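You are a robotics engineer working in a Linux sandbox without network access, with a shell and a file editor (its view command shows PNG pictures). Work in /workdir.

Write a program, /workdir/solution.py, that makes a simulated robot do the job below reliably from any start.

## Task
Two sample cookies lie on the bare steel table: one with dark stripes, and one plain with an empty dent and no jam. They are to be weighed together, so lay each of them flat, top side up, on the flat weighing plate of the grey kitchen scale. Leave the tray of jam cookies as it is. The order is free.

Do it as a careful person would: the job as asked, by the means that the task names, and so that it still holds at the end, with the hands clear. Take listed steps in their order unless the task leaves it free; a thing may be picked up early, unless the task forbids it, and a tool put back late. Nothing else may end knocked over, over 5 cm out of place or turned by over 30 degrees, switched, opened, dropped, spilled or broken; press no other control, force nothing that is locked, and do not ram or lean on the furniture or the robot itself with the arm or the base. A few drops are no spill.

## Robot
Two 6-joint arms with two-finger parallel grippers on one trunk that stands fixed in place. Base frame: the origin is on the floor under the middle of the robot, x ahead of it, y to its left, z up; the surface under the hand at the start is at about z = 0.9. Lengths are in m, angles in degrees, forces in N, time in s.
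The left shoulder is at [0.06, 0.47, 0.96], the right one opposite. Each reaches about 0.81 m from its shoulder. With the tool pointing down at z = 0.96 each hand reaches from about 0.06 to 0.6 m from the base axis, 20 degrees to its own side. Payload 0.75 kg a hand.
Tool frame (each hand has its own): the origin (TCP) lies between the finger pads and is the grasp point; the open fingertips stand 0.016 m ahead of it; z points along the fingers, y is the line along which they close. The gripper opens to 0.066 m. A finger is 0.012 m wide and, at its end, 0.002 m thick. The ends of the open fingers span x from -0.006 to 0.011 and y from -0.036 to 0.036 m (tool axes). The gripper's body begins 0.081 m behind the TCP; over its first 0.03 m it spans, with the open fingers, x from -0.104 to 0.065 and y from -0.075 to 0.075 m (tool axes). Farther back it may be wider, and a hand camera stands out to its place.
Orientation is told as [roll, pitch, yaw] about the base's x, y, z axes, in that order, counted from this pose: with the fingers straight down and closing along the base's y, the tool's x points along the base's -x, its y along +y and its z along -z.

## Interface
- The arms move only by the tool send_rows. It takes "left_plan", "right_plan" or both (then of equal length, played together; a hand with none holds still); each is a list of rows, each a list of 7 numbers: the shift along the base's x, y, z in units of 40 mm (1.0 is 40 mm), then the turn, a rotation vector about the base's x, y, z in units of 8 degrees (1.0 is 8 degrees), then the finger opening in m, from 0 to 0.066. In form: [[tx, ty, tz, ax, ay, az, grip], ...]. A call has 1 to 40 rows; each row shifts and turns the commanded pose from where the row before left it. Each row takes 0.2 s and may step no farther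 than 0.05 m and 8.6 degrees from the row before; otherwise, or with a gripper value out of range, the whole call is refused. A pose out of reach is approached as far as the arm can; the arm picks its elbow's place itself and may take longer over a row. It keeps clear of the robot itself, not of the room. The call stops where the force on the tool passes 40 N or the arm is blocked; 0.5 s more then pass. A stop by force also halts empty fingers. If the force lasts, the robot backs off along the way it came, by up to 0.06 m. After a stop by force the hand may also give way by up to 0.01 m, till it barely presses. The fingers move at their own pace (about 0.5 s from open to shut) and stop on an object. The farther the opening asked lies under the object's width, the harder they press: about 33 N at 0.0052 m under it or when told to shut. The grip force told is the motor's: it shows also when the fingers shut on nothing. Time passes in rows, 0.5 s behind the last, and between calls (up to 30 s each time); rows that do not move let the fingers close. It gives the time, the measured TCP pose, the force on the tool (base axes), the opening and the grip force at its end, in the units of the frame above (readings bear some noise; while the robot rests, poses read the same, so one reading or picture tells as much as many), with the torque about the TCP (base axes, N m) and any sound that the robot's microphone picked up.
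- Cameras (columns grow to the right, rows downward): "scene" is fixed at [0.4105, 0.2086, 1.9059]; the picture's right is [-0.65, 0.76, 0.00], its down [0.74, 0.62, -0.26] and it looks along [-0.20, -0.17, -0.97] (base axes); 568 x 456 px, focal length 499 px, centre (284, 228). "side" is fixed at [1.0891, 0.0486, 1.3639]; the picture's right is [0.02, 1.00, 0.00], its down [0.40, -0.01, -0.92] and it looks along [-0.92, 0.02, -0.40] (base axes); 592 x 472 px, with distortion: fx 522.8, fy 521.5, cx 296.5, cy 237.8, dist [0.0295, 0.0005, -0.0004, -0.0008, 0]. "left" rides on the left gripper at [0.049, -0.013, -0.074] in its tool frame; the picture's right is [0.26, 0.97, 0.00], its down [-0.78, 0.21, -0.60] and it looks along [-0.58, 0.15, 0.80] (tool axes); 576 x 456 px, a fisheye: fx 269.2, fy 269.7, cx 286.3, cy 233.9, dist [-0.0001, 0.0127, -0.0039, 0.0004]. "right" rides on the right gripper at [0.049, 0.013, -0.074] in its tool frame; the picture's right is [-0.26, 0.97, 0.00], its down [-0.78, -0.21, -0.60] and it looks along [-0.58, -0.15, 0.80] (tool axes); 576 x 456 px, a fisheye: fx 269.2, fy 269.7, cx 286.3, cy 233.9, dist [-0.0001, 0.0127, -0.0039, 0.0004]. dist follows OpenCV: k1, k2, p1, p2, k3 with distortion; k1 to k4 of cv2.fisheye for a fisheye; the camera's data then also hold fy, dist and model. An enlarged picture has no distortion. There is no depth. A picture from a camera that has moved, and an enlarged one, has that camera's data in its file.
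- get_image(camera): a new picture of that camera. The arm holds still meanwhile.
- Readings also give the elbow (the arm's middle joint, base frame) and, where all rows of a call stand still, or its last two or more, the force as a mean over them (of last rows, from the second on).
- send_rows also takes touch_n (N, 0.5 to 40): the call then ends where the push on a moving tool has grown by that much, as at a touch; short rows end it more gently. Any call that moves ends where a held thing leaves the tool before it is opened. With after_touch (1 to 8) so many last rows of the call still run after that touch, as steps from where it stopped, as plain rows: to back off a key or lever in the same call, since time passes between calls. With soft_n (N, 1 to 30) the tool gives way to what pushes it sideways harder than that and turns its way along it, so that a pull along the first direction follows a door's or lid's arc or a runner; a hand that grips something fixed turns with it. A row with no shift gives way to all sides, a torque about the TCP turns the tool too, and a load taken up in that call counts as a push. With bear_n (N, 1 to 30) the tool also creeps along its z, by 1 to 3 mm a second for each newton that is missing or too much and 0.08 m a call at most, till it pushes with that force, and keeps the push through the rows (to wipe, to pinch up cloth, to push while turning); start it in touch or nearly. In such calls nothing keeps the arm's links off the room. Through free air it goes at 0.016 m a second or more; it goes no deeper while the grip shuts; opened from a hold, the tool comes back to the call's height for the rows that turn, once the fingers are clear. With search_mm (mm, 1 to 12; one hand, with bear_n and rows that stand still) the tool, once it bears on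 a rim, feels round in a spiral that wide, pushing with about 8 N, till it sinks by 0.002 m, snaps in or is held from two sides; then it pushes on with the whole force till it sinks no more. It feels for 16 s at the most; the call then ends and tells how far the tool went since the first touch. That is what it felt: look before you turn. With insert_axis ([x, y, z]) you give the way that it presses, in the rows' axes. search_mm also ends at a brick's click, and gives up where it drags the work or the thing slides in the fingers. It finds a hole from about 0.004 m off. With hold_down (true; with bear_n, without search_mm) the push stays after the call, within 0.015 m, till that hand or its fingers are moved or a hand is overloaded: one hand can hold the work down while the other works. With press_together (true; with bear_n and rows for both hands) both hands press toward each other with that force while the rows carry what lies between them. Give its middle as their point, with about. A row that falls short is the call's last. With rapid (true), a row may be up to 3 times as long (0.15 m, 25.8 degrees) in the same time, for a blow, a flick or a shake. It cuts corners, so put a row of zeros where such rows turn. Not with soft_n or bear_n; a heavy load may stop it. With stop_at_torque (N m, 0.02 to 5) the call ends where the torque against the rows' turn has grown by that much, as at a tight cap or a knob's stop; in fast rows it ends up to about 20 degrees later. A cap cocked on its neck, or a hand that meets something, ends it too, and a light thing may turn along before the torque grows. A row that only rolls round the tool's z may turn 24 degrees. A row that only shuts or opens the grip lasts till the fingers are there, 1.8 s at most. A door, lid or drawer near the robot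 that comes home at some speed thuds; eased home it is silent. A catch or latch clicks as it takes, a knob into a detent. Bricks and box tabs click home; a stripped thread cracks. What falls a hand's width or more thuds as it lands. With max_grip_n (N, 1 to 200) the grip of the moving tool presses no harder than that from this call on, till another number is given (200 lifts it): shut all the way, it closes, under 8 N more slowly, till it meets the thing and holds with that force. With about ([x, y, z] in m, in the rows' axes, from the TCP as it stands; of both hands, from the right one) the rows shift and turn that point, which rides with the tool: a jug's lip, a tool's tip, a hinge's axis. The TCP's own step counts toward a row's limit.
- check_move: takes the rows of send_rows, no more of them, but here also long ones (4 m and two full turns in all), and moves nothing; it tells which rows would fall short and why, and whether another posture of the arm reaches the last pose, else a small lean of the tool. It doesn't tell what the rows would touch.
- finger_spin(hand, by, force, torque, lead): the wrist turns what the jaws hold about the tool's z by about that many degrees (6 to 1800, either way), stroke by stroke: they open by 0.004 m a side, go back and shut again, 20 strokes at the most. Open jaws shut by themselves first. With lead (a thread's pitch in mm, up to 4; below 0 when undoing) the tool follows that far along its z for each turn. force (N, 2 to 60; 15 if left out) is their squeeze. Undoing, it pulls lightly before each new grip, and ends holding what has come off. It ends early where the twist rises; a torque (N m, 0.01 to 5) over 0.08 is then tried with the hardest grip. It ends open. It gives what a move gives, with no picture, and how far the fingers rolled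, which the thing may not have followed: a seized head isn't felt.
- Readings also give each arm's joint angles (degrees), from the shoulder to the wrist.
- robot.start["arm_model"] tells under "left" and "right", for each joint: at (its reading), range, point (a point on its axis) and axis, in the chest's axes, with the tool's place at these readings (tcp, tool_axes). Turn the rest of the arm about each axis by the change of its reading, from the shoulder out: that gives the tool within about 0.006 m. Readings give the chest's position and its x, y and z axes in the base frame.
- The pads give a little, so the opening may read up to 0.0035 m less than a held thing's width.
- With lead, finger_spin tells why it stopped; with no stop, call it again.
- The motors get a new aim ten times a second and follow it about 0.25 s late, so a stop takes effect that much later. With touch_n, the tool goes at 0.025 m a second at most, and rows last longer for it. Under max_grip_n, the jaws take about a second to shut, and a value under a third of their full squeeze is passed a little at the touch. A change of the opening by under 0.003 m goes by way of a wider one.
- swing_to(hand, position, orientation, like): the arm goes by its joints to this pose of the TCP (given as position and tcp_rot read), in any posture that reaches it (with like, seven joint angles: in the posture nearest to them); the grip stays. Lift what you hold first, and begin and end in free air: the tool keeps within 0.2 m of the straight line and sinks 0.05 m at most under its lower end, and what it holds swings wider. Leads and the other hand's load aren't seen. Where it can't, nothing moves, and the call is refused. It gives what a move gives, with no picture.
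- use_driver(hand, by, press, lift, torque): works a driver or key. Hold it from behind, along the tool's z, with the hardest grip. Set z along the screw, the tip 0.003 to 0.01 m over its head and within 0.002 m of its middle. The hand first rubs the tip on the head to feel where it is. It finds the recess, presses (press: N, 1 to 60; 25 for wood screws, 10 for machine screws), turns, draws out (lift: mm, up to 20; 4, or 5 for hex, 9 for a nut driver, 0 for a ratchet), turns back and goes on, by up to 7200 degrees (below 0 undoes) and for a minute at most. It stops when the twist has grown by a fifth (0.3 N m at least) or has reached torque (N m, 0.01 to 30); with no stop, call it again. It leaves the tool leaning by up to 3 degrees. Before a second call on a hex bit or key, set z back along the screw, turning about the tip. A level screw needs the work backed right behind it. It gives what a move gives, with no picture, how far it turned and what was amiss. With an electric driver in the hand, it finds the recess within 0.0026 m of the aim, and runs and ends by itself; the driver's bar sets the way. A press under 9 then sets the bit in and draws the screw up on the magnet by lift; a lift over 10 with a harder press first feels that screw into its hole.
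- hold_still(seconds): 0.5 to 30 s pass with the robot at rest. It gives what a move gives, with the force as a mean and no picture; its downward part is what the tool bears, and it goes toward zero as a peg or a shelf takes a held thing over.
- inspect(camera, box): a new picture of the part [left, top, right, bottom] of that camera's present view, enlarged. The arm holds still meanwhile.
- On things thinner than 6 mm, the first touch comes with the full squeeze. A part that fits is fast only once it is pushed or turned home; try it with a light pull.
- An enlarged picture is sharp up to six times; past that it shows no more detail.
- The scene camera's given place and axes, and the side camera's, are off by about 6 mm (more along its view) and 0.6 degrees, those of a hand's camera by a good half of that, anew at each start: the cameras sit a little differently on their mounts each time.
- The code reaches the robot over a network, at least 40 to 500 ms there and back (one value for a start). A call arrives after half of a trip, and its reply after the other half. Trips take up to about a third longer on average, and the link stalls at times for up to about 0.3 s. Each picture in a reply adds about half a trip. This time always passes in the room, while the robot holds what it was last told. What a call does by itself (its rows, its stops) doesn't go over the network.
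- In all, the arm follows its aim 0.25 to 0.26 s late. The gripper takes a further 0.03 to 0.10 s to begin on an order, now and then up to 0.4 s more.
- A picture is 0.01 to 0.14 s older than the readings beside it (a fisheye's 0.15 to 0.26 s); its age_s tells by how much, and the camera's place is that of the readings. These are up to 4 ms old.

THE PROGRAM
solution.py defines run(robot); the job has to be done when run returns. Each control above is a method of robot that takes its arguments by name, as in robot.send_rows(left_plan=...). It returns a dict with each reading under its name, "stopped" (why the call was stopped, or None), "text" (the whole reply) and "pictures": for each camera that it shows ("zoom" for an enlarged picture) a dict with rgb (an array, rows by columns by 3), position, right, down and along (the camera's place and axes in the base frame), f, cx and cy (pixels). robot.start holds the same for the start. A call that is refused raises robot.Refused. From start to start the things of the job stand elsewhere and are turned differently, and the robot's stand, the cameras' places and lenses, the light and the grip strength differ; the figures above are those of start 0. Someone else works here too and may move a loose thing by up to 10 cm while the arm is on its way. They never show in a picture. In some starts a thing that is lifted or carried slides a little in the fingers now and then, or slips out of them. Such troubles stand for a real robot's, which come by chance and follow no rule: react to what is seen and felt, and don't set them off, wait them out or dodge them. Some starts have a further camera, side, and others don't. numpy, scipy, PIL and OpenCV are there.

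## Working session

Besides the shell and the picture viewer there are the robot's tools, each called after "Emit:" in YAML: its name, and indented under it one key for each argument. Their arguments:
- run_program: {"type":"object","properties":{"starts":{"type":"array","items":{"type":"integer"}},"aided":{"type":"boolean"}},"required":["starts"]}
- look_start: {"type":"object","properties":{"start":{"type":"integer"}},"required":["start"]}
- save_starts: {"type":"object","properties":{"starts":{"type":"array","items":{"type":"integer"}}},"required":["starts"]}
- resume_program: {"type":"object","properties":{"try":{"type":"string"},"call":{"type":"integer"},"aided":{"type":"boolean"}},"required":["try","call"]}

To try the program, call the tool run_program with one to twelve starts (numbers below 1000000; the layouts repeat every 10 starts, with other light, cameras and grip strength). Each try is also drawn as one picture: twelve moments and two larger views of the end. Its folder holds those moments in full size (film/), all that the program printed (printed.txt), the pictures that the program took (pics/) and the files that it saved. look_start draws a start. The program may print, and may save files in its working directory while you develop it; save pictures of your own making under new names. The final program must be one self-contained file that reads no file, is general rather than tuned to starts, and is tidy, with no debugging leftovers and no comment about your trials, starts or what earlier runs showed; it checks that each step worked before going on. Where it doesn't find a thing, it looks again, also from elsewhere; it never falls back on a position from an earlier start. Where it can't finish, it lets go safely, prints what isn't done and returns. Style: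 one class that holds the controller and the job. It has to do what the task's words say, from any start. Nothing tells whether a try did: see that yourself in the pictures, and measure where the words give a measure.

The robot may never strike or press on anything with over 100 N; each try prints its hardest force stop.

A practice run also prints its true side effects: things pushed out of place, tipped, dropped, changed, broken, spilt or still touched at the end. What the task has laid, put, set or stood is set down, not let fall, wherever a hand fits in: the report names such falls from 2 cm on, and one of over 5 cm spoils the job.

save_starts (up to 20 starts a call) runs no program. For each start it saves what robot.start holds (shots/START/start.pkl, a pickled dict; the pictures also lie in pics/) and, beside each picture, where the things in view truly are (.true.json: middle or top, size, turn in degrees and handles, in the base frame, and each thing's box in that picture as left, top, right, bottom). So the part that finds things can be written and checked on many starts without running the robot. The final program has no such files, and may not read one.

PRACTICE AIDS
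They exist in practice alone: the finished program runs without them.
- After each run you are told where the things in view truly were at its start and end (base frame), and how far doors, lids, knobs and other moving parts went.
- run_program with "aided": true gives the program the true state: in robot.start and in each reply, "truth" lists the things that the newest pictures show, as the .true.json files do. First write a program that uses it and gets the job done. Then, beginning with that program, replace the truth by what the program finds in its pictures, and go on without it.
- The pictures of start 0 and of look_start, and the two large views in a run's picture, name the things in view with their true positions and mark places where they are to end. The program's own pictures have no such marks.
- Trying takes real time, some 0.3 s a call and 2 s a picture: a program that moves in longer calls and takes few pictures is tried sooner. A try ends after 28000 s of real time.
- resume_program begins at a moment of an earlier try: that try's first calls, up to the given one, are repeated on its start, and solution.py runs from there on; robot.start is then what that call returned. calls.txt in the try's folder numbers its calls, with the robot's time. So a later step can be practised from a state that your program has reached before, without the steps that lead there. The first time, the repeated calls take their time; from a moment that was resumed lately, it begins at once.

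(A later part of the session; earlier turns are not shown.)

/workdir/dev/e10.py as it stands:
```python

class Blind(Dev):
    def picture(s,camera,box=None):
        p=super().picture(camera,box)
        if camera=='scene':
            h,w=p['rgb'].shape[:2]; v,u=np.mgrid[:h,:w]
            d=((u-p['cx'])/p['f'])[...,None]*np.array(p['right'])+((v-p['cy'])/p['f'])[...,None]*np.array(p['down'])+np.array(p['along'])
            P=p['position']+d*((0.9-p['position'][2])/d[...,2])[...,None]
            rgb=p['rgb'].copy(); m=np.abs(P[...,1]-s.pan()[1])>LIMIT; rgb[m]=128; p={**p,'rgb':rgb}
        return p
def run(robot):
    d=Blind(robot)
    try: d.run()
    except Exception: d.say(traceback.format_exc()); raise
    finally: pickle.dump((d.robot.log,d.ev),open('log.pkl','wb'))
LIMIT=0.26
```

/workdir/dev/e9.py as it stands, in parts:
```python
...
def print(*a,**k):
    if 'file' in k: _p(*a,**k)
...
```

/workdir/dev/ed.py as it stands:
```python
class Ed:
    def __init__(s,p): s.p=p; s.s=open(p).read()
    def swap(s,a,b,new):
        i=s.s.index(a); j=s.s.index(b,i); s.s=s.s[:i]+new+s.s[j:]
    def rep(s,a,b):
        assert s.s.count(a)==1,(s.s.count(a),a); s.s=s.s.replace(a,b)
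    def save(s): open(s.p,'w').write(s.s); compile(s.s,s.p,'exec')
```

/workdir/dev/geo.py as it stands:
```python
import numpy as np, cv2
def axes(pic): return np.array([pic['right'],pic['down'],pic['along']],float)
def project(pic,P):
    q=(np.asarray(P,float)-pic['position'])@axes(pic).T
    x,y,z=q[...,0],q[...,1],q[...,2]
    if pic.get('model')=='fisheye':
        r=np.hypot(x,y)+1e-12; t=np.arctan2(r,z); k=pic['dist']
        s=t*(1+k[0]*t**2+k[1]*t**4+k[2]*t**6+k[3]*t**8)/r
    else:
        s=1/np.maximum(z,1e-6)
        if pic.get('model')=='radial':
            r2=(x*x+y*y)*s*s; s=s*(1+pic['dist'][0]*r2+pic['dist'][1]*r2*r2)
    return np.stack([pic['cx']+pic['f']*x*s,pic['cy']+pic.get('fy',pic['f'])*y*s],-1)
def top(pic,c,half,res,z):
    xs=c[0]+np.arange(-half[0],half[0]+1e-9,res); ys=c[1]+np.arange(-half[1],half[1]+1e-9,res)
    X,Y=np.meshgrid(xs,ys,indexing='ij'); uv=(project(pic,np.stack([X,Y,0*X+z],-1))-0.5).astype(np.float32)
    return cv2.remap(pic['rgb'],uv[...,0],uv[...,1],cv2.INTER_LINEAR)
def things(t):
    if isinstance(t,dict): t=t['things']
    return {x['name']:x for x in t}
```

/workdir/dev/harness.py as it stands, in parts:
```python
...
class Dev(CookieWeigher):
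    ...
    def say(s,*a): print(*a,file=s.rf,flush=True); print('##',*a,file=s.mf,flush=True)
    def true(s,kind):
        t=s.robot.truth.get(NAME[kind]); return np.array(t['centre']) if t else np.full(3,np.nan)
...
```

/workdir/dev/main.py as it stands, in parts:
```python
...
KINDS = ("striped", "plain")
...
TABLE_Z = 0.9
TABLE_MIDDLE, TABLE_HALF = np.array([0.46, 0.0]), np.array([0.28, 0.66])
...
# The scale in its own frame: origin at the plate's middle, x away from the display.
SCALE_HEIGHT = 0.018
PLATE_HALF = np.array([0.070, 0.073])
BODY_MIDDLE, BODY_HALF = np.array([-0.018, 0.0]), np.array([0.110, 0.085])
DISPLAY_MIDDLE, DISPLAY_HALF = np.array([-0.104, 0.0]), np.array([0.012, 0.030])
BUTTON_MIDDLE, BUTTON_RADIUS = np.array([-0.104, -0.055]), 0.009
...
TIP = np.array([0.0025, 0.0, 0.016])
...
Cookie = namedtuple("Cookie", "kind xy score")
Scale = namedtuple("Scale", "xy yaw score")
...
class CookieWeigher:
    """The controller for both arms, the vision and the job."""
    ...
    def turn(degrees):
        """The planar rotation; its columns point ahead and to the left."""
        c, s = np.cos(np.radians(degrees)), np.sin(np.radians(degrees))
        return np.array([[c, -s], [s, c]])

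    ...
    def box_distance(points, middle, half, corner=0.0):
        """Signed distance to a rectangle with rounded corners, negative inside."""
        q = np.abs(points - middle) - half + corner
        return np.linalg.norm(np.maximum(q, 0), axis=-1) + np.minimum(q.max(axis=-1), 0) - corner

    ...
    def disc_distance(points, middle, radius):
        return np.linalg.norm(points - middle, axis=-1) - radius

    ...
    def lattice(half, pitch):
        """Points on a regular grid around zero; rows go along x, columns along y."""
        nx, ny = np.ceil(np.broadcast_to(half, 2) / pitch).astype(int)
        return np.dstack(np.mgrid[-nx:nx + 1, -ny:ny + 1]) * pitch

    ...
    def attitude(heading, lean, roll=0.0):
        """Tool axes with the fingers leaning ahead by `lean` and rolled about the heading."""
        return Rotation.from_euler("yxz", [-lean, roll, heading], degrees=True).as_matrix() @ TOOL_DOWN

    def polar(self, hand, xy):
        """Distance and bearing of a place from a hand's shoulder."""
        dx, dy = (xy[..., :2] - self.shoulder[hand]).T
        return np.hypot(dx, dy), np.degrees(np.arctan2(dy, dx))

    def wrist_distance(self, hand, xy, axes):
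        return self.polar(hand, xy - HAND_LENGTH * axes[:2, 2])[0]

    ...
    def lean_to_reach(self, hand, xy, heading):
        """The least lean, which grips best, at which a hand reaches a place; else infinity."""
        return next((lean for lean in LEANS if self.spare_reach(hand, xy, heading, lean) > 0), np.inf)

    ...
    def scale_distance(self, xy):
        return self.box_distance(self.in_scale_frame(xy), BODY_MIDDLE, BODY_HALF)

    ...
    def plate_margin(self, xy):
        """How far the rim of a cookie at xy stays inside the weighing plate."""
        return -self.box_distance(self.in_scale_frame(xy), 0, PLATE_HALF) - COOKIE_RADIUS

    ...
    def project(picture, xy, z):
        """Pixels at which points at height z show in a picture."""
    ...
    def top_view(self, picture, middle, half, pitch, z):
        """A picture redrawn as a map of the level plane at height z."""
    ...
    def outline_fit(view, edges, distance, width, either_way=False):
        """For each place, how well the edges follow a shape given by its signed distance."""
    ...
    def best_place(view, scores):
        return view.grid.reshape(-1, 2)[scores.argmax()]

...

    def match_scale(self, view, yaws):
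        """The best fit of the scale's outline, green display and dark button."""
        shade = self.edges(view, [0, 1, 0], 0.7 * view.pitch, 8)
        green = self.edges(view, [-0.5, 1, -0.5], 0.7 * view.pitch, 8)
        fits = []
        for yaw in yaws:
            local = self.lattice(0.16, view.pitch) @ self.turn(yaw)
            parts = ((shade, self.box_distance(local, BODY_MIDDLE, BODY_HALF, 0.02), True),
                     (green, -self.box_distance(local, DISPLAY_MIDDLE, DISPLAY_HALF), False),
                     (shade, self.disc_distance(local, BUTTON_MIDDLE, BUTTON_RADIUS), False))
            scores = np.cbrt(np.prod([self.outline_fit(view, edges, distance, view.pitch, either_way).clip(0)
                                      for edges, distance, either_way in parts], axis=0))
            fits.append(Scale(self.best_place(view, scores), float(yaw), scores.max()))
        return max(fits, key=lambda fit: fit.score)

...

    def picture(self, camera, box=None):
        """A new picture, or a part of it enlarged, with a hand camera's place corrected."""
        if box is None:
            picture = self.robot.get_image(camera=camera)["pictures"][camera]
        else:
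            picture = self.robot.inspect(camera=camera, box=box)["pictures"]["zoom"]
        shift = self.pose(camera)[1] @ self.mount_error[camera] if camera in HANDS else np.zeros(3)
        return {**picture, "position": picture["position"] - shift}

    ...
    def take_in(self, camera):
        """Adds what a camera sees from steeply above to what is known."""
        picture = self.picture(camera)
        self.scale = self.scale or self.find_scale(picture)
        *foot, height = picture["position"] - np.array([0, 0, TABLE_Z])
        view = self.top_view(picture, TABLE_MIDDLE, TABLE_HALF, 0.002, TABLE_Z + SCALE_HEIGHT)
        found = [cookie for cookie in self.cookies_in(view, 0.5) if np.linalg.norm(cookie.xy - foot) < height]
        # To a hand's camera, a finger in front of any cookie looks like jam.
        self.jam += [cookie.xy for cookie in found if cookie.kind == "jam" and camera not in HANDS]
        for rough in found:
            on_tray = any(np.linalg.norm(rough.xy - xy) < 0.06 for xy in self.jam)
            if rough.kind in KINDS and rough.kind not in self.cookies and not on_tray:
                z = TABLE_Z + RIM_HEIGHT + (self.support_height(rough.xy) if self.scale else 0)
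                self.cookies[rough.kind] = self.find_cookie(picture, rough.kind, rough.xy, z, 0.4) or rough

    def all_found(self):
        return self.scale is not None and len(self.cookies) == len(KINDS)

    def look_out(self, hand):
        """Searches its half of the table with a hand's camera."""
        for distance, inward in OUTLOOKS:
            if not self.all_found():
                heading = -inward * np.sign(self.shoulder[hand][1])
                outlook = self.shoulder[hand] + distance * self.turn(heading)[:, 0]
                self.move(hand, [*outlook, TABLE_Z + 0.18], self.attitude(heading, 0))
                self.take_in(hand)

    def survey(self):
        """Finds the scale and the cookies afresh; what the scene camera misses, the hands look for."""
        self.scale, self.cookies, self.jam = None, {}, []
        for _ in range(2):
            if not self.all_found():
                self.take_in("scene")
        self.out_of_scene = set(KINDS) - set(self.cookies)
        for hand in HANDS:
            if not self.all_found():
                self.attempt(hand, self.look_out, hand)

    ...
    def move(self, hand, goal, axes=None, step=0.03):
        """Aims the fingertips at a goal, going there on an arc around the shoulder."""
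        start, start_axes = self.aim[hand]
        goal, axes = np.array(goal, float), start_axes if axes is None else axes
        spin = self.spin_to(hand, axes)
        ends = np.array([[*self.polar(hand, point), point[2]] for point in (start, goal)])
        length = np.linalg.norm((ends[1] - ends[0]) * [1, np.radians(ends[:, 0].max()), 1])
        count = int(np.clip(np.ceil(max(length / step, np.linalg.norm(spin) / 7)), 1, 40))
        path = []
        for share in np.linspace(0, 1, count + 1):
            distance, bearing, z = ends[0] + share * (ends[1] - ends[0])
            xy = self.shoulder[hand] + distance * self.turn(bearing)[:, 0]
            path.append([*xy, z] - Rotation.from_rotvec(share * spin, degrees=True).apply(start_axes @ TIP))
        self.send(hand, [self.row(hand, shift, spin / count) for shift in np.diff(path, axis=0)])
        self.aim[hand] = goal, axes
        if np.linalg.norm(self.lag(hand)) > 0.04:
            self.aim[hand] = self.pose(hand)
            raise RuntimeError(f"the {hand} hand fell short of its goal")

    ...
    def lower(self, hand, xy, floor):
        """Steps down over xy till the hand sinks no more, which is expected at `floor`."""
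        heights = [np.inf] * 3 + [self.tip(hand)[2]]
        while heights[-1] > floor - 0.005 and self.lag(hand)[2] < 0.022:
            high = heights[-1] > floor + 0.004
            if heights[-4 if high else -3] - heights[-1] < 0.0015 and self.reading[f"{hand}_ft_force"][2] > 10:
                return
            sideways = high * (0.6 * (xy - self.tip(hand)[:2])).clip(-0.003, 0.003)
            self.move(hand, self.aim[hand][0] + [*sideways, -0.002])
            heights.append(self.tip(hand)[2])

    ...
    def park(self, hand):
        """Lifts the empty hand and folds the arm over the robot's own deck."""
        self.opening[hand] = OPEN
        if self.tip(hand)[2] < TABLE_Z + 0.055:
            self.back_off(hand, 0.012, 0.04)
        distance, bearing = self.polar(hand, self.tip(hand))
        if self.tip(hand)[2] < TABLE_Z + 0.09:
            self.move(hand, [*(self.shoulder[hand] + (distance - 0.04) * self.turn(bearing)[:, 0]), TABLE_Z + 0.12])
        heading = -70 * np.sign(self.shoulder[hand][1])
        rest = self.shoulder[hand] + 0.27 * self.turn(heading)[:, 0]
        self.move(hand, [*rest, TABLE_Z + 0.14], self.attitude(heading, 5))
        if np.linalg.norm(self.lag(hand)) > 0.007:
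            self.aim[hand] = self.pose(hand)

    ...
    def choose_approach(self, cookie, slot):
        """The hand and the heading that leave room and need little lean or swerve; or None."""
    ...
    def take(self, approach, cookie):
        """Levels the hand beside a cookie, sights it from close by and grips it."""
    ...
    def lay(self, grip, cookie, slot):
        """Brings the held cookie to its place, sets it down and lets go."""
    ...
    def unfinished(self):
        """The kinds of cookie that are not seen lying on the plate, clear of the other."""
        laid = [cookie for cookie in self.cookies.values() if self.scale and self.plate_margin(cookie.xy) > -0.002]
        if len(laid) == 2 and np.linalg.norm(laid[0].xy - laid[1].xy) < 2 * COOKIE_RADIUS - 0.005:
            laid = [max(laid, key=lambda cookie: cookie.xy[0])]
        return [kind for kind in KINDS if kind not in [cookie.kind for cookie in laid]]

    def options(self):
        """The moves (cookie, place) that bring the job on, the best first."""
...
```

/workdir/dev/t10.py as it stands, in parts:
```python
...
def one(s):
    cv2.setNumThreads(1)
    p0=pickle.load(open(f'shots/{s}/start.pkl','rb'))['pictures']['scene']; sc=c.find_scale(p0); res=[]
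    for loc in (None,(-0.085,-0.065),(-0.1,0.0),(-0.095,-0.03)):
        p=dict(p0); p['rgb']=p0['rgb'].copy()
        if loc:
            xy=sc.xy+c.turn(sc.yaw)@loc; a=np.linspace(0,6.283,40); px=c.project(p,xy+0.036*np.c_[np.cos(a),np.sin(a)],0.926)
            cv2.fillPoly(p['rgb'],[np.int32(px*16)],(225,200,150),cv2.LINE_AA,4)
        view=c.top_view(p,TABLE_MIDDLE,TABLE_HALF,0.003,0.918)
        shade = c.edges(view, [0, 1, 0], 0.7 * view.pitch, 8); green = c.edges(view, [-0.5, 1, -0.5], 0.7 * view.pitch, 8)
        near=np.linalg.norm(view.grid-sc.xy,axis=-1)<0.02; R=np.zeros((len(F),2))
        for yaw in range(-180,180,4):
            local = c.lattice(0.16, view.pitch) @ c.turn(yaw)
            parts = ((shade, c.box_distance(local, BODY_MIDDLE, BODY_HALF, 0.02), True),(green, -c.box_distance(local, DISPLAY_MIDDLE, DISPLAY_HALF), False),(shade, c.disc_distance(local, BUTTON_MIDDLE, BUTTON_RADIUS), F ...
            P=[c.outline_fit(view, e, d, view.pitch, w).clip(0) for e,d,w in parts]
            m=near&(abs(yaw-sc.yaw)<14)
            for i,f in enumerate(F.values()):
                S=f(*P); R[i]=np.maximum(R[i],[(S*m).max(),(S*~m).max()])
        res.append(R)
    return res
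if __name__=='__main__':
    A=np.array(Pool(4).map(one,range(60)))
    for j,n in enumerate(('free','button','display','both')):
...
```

```bash
cd /workdir && sed -i "s/sc=c.find_scale(p0); res=\[\]/sc=c.find_scale(p0,range(-8,9,4)); res=[]\n    if sc is None: print('none',s); return None/; s/A=np.array(Pool(4).map(one,range(60)))/A=np.array([a for a in Pool(2).map(one,range(60)) if a]); np.save('\/tmp\/A.npy',A)/" dev/t10.py && time python3 dev/t10.py
```

```text
none 13
none 46
none 2
none 3
free prod true min/med 0.43 0.62 false max/med 0.41 0.35 min margin 0.1
free mean true min/med 0.42 0.62 false max/med 0.41 0.36 min margin 0.05
free o2 true min/med 0.41 0.62 false max/med 0.43 0.36 min margin 0.01
button prod true min/med 0.13 0.24 false max/med 0.39 0.3 min margin -0.19
button mean true min/med 0.23 0.38 false max/med 0.41 0.34 min margin -0.08
button o2 true min/med 0.27 0.43 false max/med 0.41 0.36 min margin -0.05
display prod true min/med 0.23 0.33 false max/med 0.39 0.32 min margin -0.09
display mean true min/med 0.29 0.48 false max/med 0.41 0.35 min margin -0.09
display o2 true min/med 0.3 0.51 false max/med 0.43 0.37 min margin -0.1
both prod true min/med 0.19 0.25 false max/med 0.39 0.3 min margin -0.13
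both mean true min/med 0.23 0.29 false max/med 0.42 0.35 min margin -0.13
both o2 true min/med 0.23 0.37 false max/med 0.45 0.37 min margin -0.13
real	5m13.340s
user	9m38.284s
sys	0m6.009s
```

```bash
cd /workdir && cat > dev/t11.py <<'E'
import pickle,glob,sys,numpy as np,re
sys.path.insert(0,'dev')
P={}
for r in sorted(glob.glob('runs/*/log.pkl'))[::-1]:
    s=int(re.search(r'start(\d+)',r)[1])
    if s in P: continue
    L=pickle.load(open(r,'rb')); L=L[0] if isinstance(L,tuple) else L
    for x in L:
        if isinstance(x,dict) and x.get('tag') and x['tag'][0]=='survey' and x.get('cam')=='scene' and not x.get('zoom'): P[s]=x['pic']; break
print(sorted(P)); pickle.dump(P,open('/tmp/parked.pkl','wb'))
E
python3 dev/t11.py; sed -i "s/p0=pickle.load(open(f'shots\/{s}\/start.pkl','rb'))\['pictures'\]\['scene'\]/p0=PK[s]/; s/^def one/PK=pickle.load(open('\/tmp\/parked.pkl','rb'))\ndef one/; s/map(one,range(60))/map(one,sorted(PK))/" dev/t10.py; time python3 dev/t10.py; grep -h -o 'scale ([^)]*) [-0-9.]* [0-9.]*' runs/0[12]*/res.txt | awk '{print $NF}' | sort -n | uniq -c | head -8
```

```text
[0, 1, 2, 3, 5, 6, 7, 8, 9, 13, 14, 23, 24, 25, 26, 27, 30, 33, 36, 37, 39, 40, 41, 42, 43, 45, 46, 47, 49]
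free prod true min/med 0.54 0.63 false max/med 0.39 0.35 min margin 0.19
free mean true min/med 0.56 0.64 false max/med 0.43 0.36 min margin 0.18
free o2 true min/med 0.59 0.66 false max/med 0.5 0.36 min margin 0.16
button prod true min/med 0.18 0.26 false max/med 0.39 0.31 min margin -0.12
button mean true min/med 0.34 0.39 false max/med 0.42 0.35 min margin -0.05
button o2 true min/med 0.4 0.45 false max/med 0.47 0.36 min margin -0.01
display prod true min/med 0.31 0.34 false max/med 0.39 0.32 min margin -0.07
display mean true min/med 0.44 0.49 false max/med 0.44 0.36 min margin 0.05
display o2 true min/med 0.48 0.54 false max/med 0.5 0.38 min margin 0.04
both prod true min/med 0.2 0.25 false max/med 0.39 0.31 min margin -0.14
both mean true min/med 0.27 0.3 false max/med 0.47 0.36 min margin -0.16
both o2 true min/med 0.35 0.39 false max/med 0.52 0.39 min margin -0.12
     19 0.0
      5 0.66
      6 0.67
     10 0.68
      7 0.69
     31 0.70
     19 0.71
     21 0.72
real	2m42.035s
user	4m48.878s
sys	0m3.219s
```

```bash
cd /workdir && PYTHONPATH=dev python3 - <<'E'
from ed import Ed
e=Ed('dev/main.py')
e.swap('    def match_scale(self','    def picture(self','''    def match_scale(self, view, yaws, outline_only=False):
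        """The best fit of the scale's outline, green display and dark button."""
        shade = self.edges(view, [0, 1, 0], 0.7 * view.pitch, 8)
        green = self.edges(view, [-0.5, 1, -0.5], 0.7 * view.pitch, 8)
        fits = []
        for yaw in yaws:
            local = self.lattice(0.16, view.pitch) @ self.turn(yaw)
            marks = [(shade, self.box_distance(local, BODY_MIDDLE, BODY_HALF, BODY_CORNER), True)]
            if not outline_only:
                marks += [(green, -self.box_distance(local, DISPLAY_MIDDLE, DISPLAY_HALF), False),
                          (shade, self.disc_distance(local, BUTTON_MIDDLE, BUTTON_RADIUS), False)]
            scores = np.prod([self.outline_fit(view, edges, distance, view.pitch, either_way).clip(0)
                              for edges, distance, either_way in marks], axis=0) ** (1 / len(marks))
            fits.append(Scale(self.best_place(view, scores), float(yaw), scores.max()))
        return max(fits, key=lambda fit: fit.score)

    def find_scale(self, picture, yaws=range(-180, 180, 4)):
        rough = self.match_scale(self.top_view(picture, TABLE_MIDDLE, TABLE_HALF, 0.003, PLATE_Z), yaws)
        if rough.score < 0.46:
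            return None
        return self.match_scale(self.top_view(picture, rough.xy, 0.165, 0.001, PLATE_Z),
                                rough.yaw + np.arange(-3, 3.1, 0.75))

    def still_stands(self, scale):
        """Whether the scale's outline is where it was, for when a cookie hides display or button."""
        view = self.top_view(self.picture("scene"), scale.xy, 0.165, 0.002, PLATE_Z)
        fit = self.match_scale(view, [scale.yaw], outline_only=True)
        return fit.score > 0.35 and np.linalg.norm(fit.xy - scale.xy) < 0.006

''')
e.rep('''SCALE_HEIGHT = 0.018
PLATE_HALF = np.array([0.070, 0.073])
BODY_MIDDLE, BODY_HALF = np.array([-0.018, 0.0]), np.array([0.110, 0.085])
''','''SCALE_HEIGHT = 0.018
PLATE_Z, PLATE_HALF = TABLE_Z + SCALE_HEIGHT, np.array([0.070, 0.073])
BODY_MIDDLE, BODY_HALF, BODY_CORNER = np.array([-0.018, 0.0]), np.array([0.110, 0.085]), 0.02
''')
e.rep('0.002, TABLE_Z + SCALE_HEIGHT)','0.002, PLATE_Z)')
e.rep('''        self.scale, self.cookies, self.jam = None, {}, []
        for _ in range(2):
            if not self.all_found():
                self.take_in("scene")
''','''        former_scale = self.scale
        self.scale, self.cookies, self.jam = None, {}, []
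        for _ in range(2):
            if not self.all_found():
                self.take_in("scene")
        if former_scale and not self.scale and self.still_stands(former_scale):
            self.scale = former_scale
''')
e.save()
E
cat > dev/t12.py <<'E'
import pickle,sys,numpy as np
sys.path.insert(0,'dev')
from main import *
c=CookieWeigher.__new__(CookieWeigher); R=[]
for s,p0 in pickle.load(open('/tmp/parked.pkl','rb')).items():
    sc=c.find_scale(p0,range(-4,5,4)); r=[]
    for loc in ((-0.085,-0.065),(-0.1,0.0),(-0.095,-0.03)):
        p=dict(p0); p['rgb']=p0['rgb'].copy()
        xy=sc.xy+c.turn(sc.yaw)@loc; a=np.linspace(0,6.283,40); px=c.project(p,xy+0.036*np.c_[np.cos(a),np.sin(a)],0.926)
        cv2.fillPoly(p['rgb'],[np.int32(px*16)],(225,200,150),cv2.LINE_AA,4); c.picture=lambda cam:p
        r+=[c.still_stands(sc),c.still_stands(sc._replace(xy=sc.xy+[0,0.03]))]
    R.append(r)
print(len(R),np.sum(R,0))
E
python3 dev/t12.py
cat >> dev/e10.py <<'E'
def _take(s,a,c):
    g=Dev.take(s,a,c); s.fake=True; return g
def _lay(s,g,c,slot):
    if s.fake and s.plate_margin(slot)>0:
        s.fake=False; d=np.array([-0.02,0.03*np.sign(c.xy[1])]); s.scale=s.scale._replace(xy=s.scale.xy+d); slot=slot+d; s.say(' FAKE')
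    return Dev.lay(s,g,c,slot)
Blind.take=_take; Blind.lay=_lay
E
cat dev/main.py dev/harness.py dev/e10.py > solution.py
```

```text
29 [29  0 28  0 29  0]
```

Emit:
run_program:
  starts: [30,33,36,37]
  aided: true

```text
start 30: the program ran to its end; ended at 1114 s after 673 calls; force stops 0; side effects: none; picture: runs/028_start30/film.png
truly, at the start (base frame, m): striped cookie middle [0.332, 0.397, 0.91], turned -44.0 degrees; kitchen scale pan top [0.408, 0.05, 0.918], turned -90.0 degrees; plain test cookie middle [0.379, -0.228, 0.91], turned 142.0 degrees; kitchen scale tare button middle [0.304, -0.005, 0.919], slid to -0.0 (shut 0.0, open 0.002); kitchen scale middle [0.39, 0.05, 0.909], turned -90.0 degrees; jam cookie middle [0.598, -0.109, 0.913], turned -45.0 degrees; jam cookie middle [0.608, -0.009, 0.913], turned -63.0 degrees; jam cookie middle [0.61, -0.217, 0.913], turned 56.0 degrees; jam cookie middle [0.604, 0.098, 0.913], turned -115.0 degrees; jam cookie middle [0.608, 0.209, 0.913], turned 128.0 degrees; jam cookie middle [0.61, 0.295, 0.912], turned 18.0 degrees; jam cookie middle [0.706, -0.09, 0.913], turned 58.0 degrees
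truly, at the end (base frame, m): striped cookie middle [0.432, 0.071, 0.928], turned -93.0 degrees; kitchen scale pan top [0.406, 0.052, 0.918], turned -90.0 degrees; plain test cookie middle [0.371, 0.034, 0.928], turned 125.0 degrees; kitchen scale tare button middle [0.302, -0.003, 0.919], slid to -0.0 (shut 0.0, open 0.002); kitchen scale middle [0.388, 0.052, 0.909], turned -90.0 degrees
truly, parts that move: kitchen scale tare button slides from 0 (shut) to 2 (open) mm: -0 at the start, -0 to -0 on the way, -0 at the end
The left hand starts over: the striped cookie is not under the hand
The right hand starts over: stopped in row 2 (right hand): the held thing left the tool; the commanded pose is now the measured one
The right hand starts over: stopped in row 4 (right hand): the held thing left the tool; the commanded pose is now the measured one
The left hand starts over: stopped in row 4 (left hand): the held thing left the tool; the commanded pose is now the measured one
Not done: the plain cookie is not seen lying on the weighing plate.

start 33: the program ran to its end; ended at 328 s after 247 calls; force stops 0; side effects: none; picture: runs/028_start33/film.png
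truly, at the start (base frame, m): striped cookie middle [0.366, 0.32, 0.91], turned 134.0 degrees; kitchen scale pan top [0.458, 0.0, 0.918], turned -90.0 degrees; plain test cookie middle [0.405, -0.325, 0.91], turned 167.0 degrees; kitchen scale tare button middle [0.354, -0.055, 0.919], slid to -0.0 (shut 0.0, open 0.002); kitchen scale middle [0.44, 0.0, 0.909], turned -90.0 degrees; jam cookie middle [0.648, -0.159, 0.913], turned -45.0 degrees; jam cookie middle [0.66, -0.267, 0.913], turned 56.0 degrees; jam cookie middle [0.658, -0.059, 0.913], turned -63.0 degrees; jam cookie middle [0.654, 0.048, 0.913], turned -115.0 degrees; jam cookie middle [0.658, 0.159, 0.913], turned 128.0 degrees; jam cookie middle [0.66, 0.245, 0.912], turned 18.0 degrees
truly, at the end (base frame, m): striped cookie middle [0.44, 0.013, 0.928], turned 77.0 degrees; kitchen scale pan top [0.461, -0.006, 0.918], turned -91.0 degrees; plain test cookie middle [0.49, -0.035, 0.928], turned -175.0 degrees; kitchen scale tare button middle [0.356, -0.06, 0.919], slid to -0.0 (shut 0.0, open 0.002); kitchen scale middle [0.443, -0.006, 0.909], turned -91.0 degrees
truly, parts that move: kitchen scale tare button slides from 0 (shut) to 2 (open) mm: -0 at the start, -0 to -0 on the way, -0 at the end
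The left hand starts over: the cookie slipped out of the fingers
Both sample cookies lie on the weighing plate.

start 36: the program ran to its end; ended at 179 s after 145 calls; force stops 0; side effects: none; picture: runs/028_start36/film.png
truly, at the start (base frame, m): striped cookie middle [0.298, 0.286, 0.91], turned -135.0 degrees; kitchen scale pan top [0.408, 0.0, 0.918], turned -90.0 degrees; plain test cookie middle [0.347, -0.165, 0.91], turned 141.0 degrees; kitchen scale tare button middle [0.304, -0.055, 0.919], slid to -0.0 (shut 0.0, open 0.002); kitchen scale middle [0.39, 0.0, 0.909], turned -90.0 degrees; jam cookie middle [0.608, 0.159, 0.913], turned 128.0 degrees; jam cookie middle [0.61, 0.245, 0.912], turned 18.0 degrees; jam cookie middle [0.604, 0.048, 0.913], turned -115.0 degrees; jam cookie middle [0.608, -0.059, 0.913], turned -63.0 degrees; jam cookie middle [0.598, -0.159, 0.913], turned -45.0 degrees; jam cookie middle [0.706, 0.153, 0.913], turned 180.0 degrees; jam cookie middle [0.61, -0.267, 0.913], turned 56.0 degrees; jam cookie middle [0.716, 0.251, 0.913], turned -85.0 degrees; jam cookie middle [0.71, 0.044, 0.913], turned -5.0 degrees
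truly, at the end (base frame, m): striped cookie middle [0.438, 0.025, 0.928], turned -147.0 degrees; kitchen scale pan top [0.407, 0.0, 0.918], turned -90.0 degrees; plain test cookie middle [0.379, -0.029, 0.928], turned 150.0 degrees; kitchen scale tare button middle [0.304, -0.056, 0.919], slid to -0.0 (shut 0.0, open 0.002); kitchen scale middle [0.389, 0.0, 0.909], turned -90.0 degrees
truly, parts that move: kitchen scale tare button slides from 0 (shut) to 2 (open) mm: -0 at the start, -0 to -0 on the way, -0 at the end
Both sample cookies lie on the weighing plate.

start 37: the program ran to its end; ended at 230 s after 185 calls; force stops 0; side effects: none; picture: runs/028_start37/film.png
truly, at the start (base frame, m): striped cookie middle [0.353, 0.165, 0.91], turned 80.0 degrees; kitchen scale pan top [0.408, 0.0, 0.918], turned -90.0 degrees; plain test cookie middle [0.317, -0.309, 0.91], turned -13.0 degrees; kitchen scale tare button middle [0.304, -0.055, 0.919], slid to -0.0 (shut 0.0, open 0.002); kitchen scale middle [0.39, 0.0, 0.909], turned -90.0 degrees; jam cookie middle [0.598, -0.159, 0.913], turned -45.0 degrees; jam cookie middle [0.61, -0.267, 0.913], turned 56.0 degrees; jam cookie middle [0.608, -0.059, 0.913], turned -63.0 degrees; jam cookie middle [0.604, 0.048, 0.913], turned -115.0 degrees; jam cookie middle [0.608, 0.159, 0.913], turned 128.0 degrees; jam cookie middle [0.705, -0.14, 0.913], turned 58.0 degrees; jam cookie middle [0.717, -0.263, 0.913], turned -165.0 degrees; jam cookie middle [0.61, 0.245, 0.912], turned 18.0 degrees; jam cookie middle [0.714, -0.057, 0.913], turned 158.0 degrees
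truly, at the end (base frame, m): striped cookie middle [0.384, 0.021, 0.928], turned 75.0 degrees; kitchen scale pan top [0.408, -0.001, 0.918], turned -90.0 degrees; plain test cookie middle [0.44, -0.027, 0.928], turned 44.0 degrees; kitchen scale tare button middle [0.303, -0.055, 0.919], slid to -0.0 (shut 0.0, open 0.002); kitchen scale middle [0.39, 0.0, 0.909], turned -90.0 degrees
truly, parts that move: kitchen scale tare button slides from 0 (shut) to 2 (open) mm: -0 at the start, -0 to -0 on the way, -0 at the end
The right hand starts over: the table under the fingers is not bare
Both sample cookies lie on the weighing plate.
```

```bash
cd /workdir && python3 dev/res.py '028_*'
```

```text
== 028_start30 => P(-29,-278) S(-76,347)
 FAIL call 34 S the S cookie is not under the hand => P(-29,-278) S(-106,404)
 lS sw0 L-8 tr42 @77 z2.2 [65.6,64.7] dz-2..-1 low3.8 F12 t0 w56.3 for(-74,206) => P(-29,-278) S(-52,203)
 rP sw0 L-8 tr42 @134 z3.0 [63.1,62.9] dz-2..-1 low2.1 F12 t1 w63.0 for(-30,-196) => P(-19,-195) S(-52,203)
 lS sw0 L-8 tr42 @173 z2.5 [65.1,64.7] FAKE  dz-3..0 dz-4..-2 low2.3 F17 t0 w64.5 for(27,30) => P(-19,-195) S(26,20)
 rP sw0 L-8 tr42 @224 z1.7 [65.1,65.0] FAKE  dz-2..3 SLIP => P(-12,-174) S(26,20)
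 rP sw0 L-8 tr39 @256 z1.8 [64.8,63.8] FAKE  dz-2..-2 SLIP => P(2,-161) S(26,20)
 rP sw0 L-8 tr22 @283 z1.7 [64.7,63.8] FAKE  dz-4..7 low3.4 F14 t2 w61.9 for(-9,-1) => P(-43,-56) S(25,20)
 lP sw45 L8 tr17 @328 z1.0 [57.2,0,65.1,65.0] FAKE  dz-5..-1 low1.3 F15 t0 w64.5 for(-9,-1) => P(-48,-63) S(26,20)
 rP sw-55 L4 tr15 @369 z1.6 [65.0,62.4] FAKE  dz-4..-1 low0.6 F14 t0 w61.7 for(-9,-1) => P(-46,-55) S(26,19)
 lP sw50 L6 tr14 @414 z1.6 [0.0,0,65.3,62.8] FAKE  dz-5..3 low1.4 F13 t0 w60.2 for(-9,-62) => P(-44,-8) S(26,19)
 lP sw0 L-6 tr2 @456 z1.8 [65.5,65.1] FAKE  dz-4..1 low0.6 F14 t0 w64.7 for(-9,-61) => P(-48,-4) S(26,20)
 lP sw0 L-6 tr6 @496 z1.1 [65.2,65.3] FAKE  dz-3..1 low0.1 F16 t0 w64.9 for(-7,-60) => P(-46,-7) S(26,20)
 lP sw0 L-6 tr4 @537 z2.0 [65.3,64.8] FAKE  dz-3..1 low0.7 F16 t0 w64.8 for(-7,-60) => P(-47,-5) S(26,20)
 lP sw5 L-6 tr6 @578 z2.5 [65.0,64.6] FAKE  dz-4..0 low1.1 F15 t0 w64.6 for(-7,-60) => P(-44,-6) S(26,20)
 lP sw0 L-6 tr2 @618 z1.6 [65.3,65.0] FAKE  dz-4..1 low0.3 F14 t0 w64.5 for(-7,-62) => P(-46,-5) S(26,19)
 lP sw5 L-6 tr6 @669 z1.4 [65.2,64.8] FAKE  dz4..4 SLIP => P(-35,-18) S(26,19)
== 028_start33 => P(-53,-325) S(-92,320)
 lS sw0 L-8 tr42 @42 z1.8 [65.1,64.9] dz-1..0 low1.5 F11 t0 w64.2 for(-76,202) => P(-53,-325) S(-63,196)
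 rP sw0 L-8 tr42 @101 z1.9 [65.1,64.7] dz-1..0 low0.3 F12 t0 w64.5 for(-22,-196) => P(-23,-206) S(-63,196)
 rP sw0 L-4 tr42 @143 z1.7 [65.0,65.1] FAKE  dz-2..1 dz-3..-2 low-0.1 F13 t4 w64.2 for(27,-30) => P(29,-30) S(-63,196)
 lS sw0 L-8 tr42 @192 z1.3 [65.6,65.1] FAKE  dz-2..-1 SLIP => P(29,-30) S(-49,123)
 lS sw15 L-8 tr-2 @223 z4.3 [64.9,64.7] FAKE  dz-6..4 dz-8..-7 low1.8 F14 t0 w60.3 for(-28,34) => P(29,-29) S(-21,19) SCALE MOVED 3,-5
== 028_start36 => P(-61,-165) S(-110,286)
 lS sw0 L-8 tr42 @29 z2.3 [65.1,64.9] dz-1..0 low0.9 F10 t0 w64.6 for(-82,200) => P(-61,-165) S(-79,216)
 lS sw0 L-8 tr42 @69 z1.9 [65.3,64.9] FAKE  dz-4..0 dz8..12 low1.7 F15 t0 w64.2 for(27,30) => P(-61,-165) S(30,26)
 rP sw0 L-8 tr42 @120 z1.2 [65.6,65.2] FAKE  dz-2..2 dz8..10 low-0.3 F14 t3 w64.7 for(-27,-28) => P(-28,-29) S(31,25)
== 028_start37 => P(-91,-309) S(-55,165)
 FAIL call 24 P the table under the fingers is not bare => P(-68,-398) S(-55,165)
 rP sw0 L-8 tr42 @66 z1.4 [65.5,64.7] dz-2..2 low1.0 F11 t0 w64.0 for(-36,-198) => P(-28,-199) S(-55,165)
 rP sw0 L-8 tr42 @109 z1.6 [65.4,64.9] FAKE  dz-2..1 dz9..12 low0.3 F16 t2 w63.6 for(27,-30) => P(32,-26) S(-55,166)
 lS sw0 L-8 tr42 @159 z2.5 [64.6,63.8] FAKE  dz-3..0 dz11..12 low-0.1 F16 t0 w63.0 for(-25,28) => P(32,-26) S(-24,22)
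```

```bash
cd /workdir && cat > dev/t13.py <<'E'
import pickle,sys,json,glob,numpy as np
sys.path.insert(0,'dev')
from main import *
from geo import things
from multiprocessing import Pool
class R: pass
def one(s):
    rng=np.random.default_rng(s); r=R(); r.start=pickle.load(open(f'shots/{s}/start.pkl','rb')); c=CookieWeigher(r); T={}; J=[]
    for f in glob.glob(f'shots/{s}/pics/*.true.json'):
        t=json.load(open(f)); T.update(things(t)); t=t['things'] if isinstance(t,dict) else t
        J+=[np.array(x['centre'][:2]) for x in t if x['name']=='jam cookie']
    c.jam=J; c.scale=Scale(np.array(T['kitchen scale pan']['top'][:2]),0.,1); out=[]
    base={k:np.array(T[n]['centre'][:2]) for k,n in(('striped','striped cookie'),('plain','plain test cookie'))}
    for k,o in (KINDS,KINDS[::-1]):
        for _ in range(40):
            xy=base[k]+rng.uniform(0.05,0.1)*c.turn(rng.uniform(0,360))[:,0]
            if c.scale_distance(xy)<0.04 or xy[0]>c.scale.xy[0]+0.135-0.04: continue
            c.cookies={k:Cookie(k,xy,1),o:Cookie(o,base[o],1)}
            for step in range(2):
                a=None
                for ck,slot in c.options():
                    a=c.choose_approach(ck,slot)
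                    if a: break
                if not a: out.append((s,k,*xy,99,-1,99,0)); break
                out.append((s,ck.kind,*ck.xy,a.lean,a.travel,c.lean_to_reach(a.hand,slot,c.polar(a.hand,slot)[1]),a.heading-c.polar(a.hand,ck.xy)[1])); c.cookies[ck.kind]=ck._replace(xy=slot)
    return out
if __name__=='__main__':
    O=sum(Pool(2).map(one,range(10)),[]); A=np.array([o[2:] for o in O]); print(len(O),'lean pct',np.percentile(A[:,2],[50,90,99,100]),'travel',np.percentile(A[:,3],[0,1,10,50]),'lay lean',np.percentile(A[:,4],[50,90,100]))
    for o in sorted(O,key=lambda o:-o[4])[:5]+sorted(O,key=lambda o:o[5])[:5]: print(o[0],o[1],np.round(o[2:],3))
E
time python3 dev/t13.py; awk 'length>110{print FILENAME":"FNR": "length}' dev/main.py
```

```text
1400 lean pct [-8. -2. 10. 20.] travel [-4.0000000e-03  6.9388939e-17  2.0000000e-02  4.2000000e-02] lay lean [ 8. 16. 18.]
5 plain [ 0.543 -0.082 20.     0.    18.    10.   ]
5 plain [ 0.537 -0.078 20.     0.    18.     0.   ]
5 plain [ 5.26e-01 -1.29e-01  1.00e+01  6.00e-03  1.80e+01  0.00e+00]
5 plain [ 5.26e-01 -1.29e-01  1.00e+01  6.00e-03  1.80e+01  0.00e+00]
5 plain [ 5.26e-01 -1.29e-01  1.00e+01  6.00e-03  1.80e+01  0.00e+00]
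1 striped [ 5.00e-01  1.98e-01 -6.00e+00 -4.00e-03  8.00e+00 -5.00e+00]
1 striped [ 5.03e-01  1.97e-01 -8.00e+00 -2.00e-03  8.00e+00 -4.50e+01]
1 striped [  0.498   0.176  -6.      0.      8.    -40.   ]
1 striped [ 0.443  0.129 -8.     0.     8.     0.   ]
1 striped [  0.497   0.144   0.      0.      8.    -20.   ]
dev/main.py:398: 111
dev/main.py:425: 116
dev/main.py:636: 115
real	0m56.494s
user	1m35.845s
sys	0m0.069s
```

```bash
cd /workdir && PYTHONPATH=dev python3 - <<'E'
from ed import Ed
e=Ed('dev/main.py')
e.rep('''            if heights[-4 if high else -3] - heights[-1] < 0.0015 and self.reading[f"{hand}_ft_force"][2] > 10:
''','''            sunk = heights[-4 if high else -3] - heights[-1]
            if sunk < 0.0015 and self.reading[f"{hand}_ft_force"][2] > 10:
''')
e.rep('''    def wrist_distance(self''','''    def from_polar(self, hand, distance, bearing):
        return self.shoulder[hand] + distance * self.turn(bearing)[:, 0]

    def wrist_distance(self''')
e.rep('''            self.move(hand, [*(self.shoulder[hand] + (distance - 0.04) * self.turn(bearing)[:, 0]), TABLE_Z + 0.12])
''','''            self.move(hand, [*self.from_polar(hand, distance - 0.04, bearing), TABLE_Z + 0.12])
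''')
e.rep('''        rest = self.shoulder[hand] + 0.27 * self.turn(heading)[:, 0]
        self.move(hand, [*rest, TABLE_Z + 0.14], self.attitude(heading, 5))
''','''        self.move(hand, [*self.from_polar(hand, 0.27, heading), TABLE_Z + 0.14], self.attitude(heading, 5))
''')
e.rep('''            xy = self.shoulder[hand] + distance * self.turn(bearing)[:, 0]
            path.append([*xy, z] - Rotation.from_rotvec(share * spin, degrees=True).apply(start_axes @ TIP))
''','''            to_tip = Rotation.from_rotvec(share * spin, degrees=True).apply(start_axes @ TIP)
            path.append([*self.from_polar(hand, distance, bearing), z] - to_tip)
''')
e.rep('''                outlook = self.shoulder[hand] + distance * self.turn(heading)[:, 0]
''','''                outlook = self.from_polar(hand, distance, heading)
''')
e.rep('''        laid = [cookie for cookie in self.cookies.values() if self.scale and self.plate_margin(cookie.xy) > -0.002]
''','''        laid = [cookie for cookie in self.cookies.values()
                if self.scale and self.plate_margin(cookie.xy) > -0.002]
''')
e.save()
import re
s=e.s
for n in re.findall(r'\b[A-Z][A-Z_]{2,}\b',s):
    if len(re.findall(r'\b'+n+r'\b',s))<2: print('unused',n)
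for n in re.findall(r'def (\w+)',s):
    if len(re.findall(r'\b'+n+r'\b',s))<2: print('unused',n)
E
cp dev/main.py dev/main_v5.py; cp dev/main.py solution.py
```

```text
unused INTER_LINEAR
unused BORDER_REPLICATE
unused BORDER_CONSTANT
unused __init__
```

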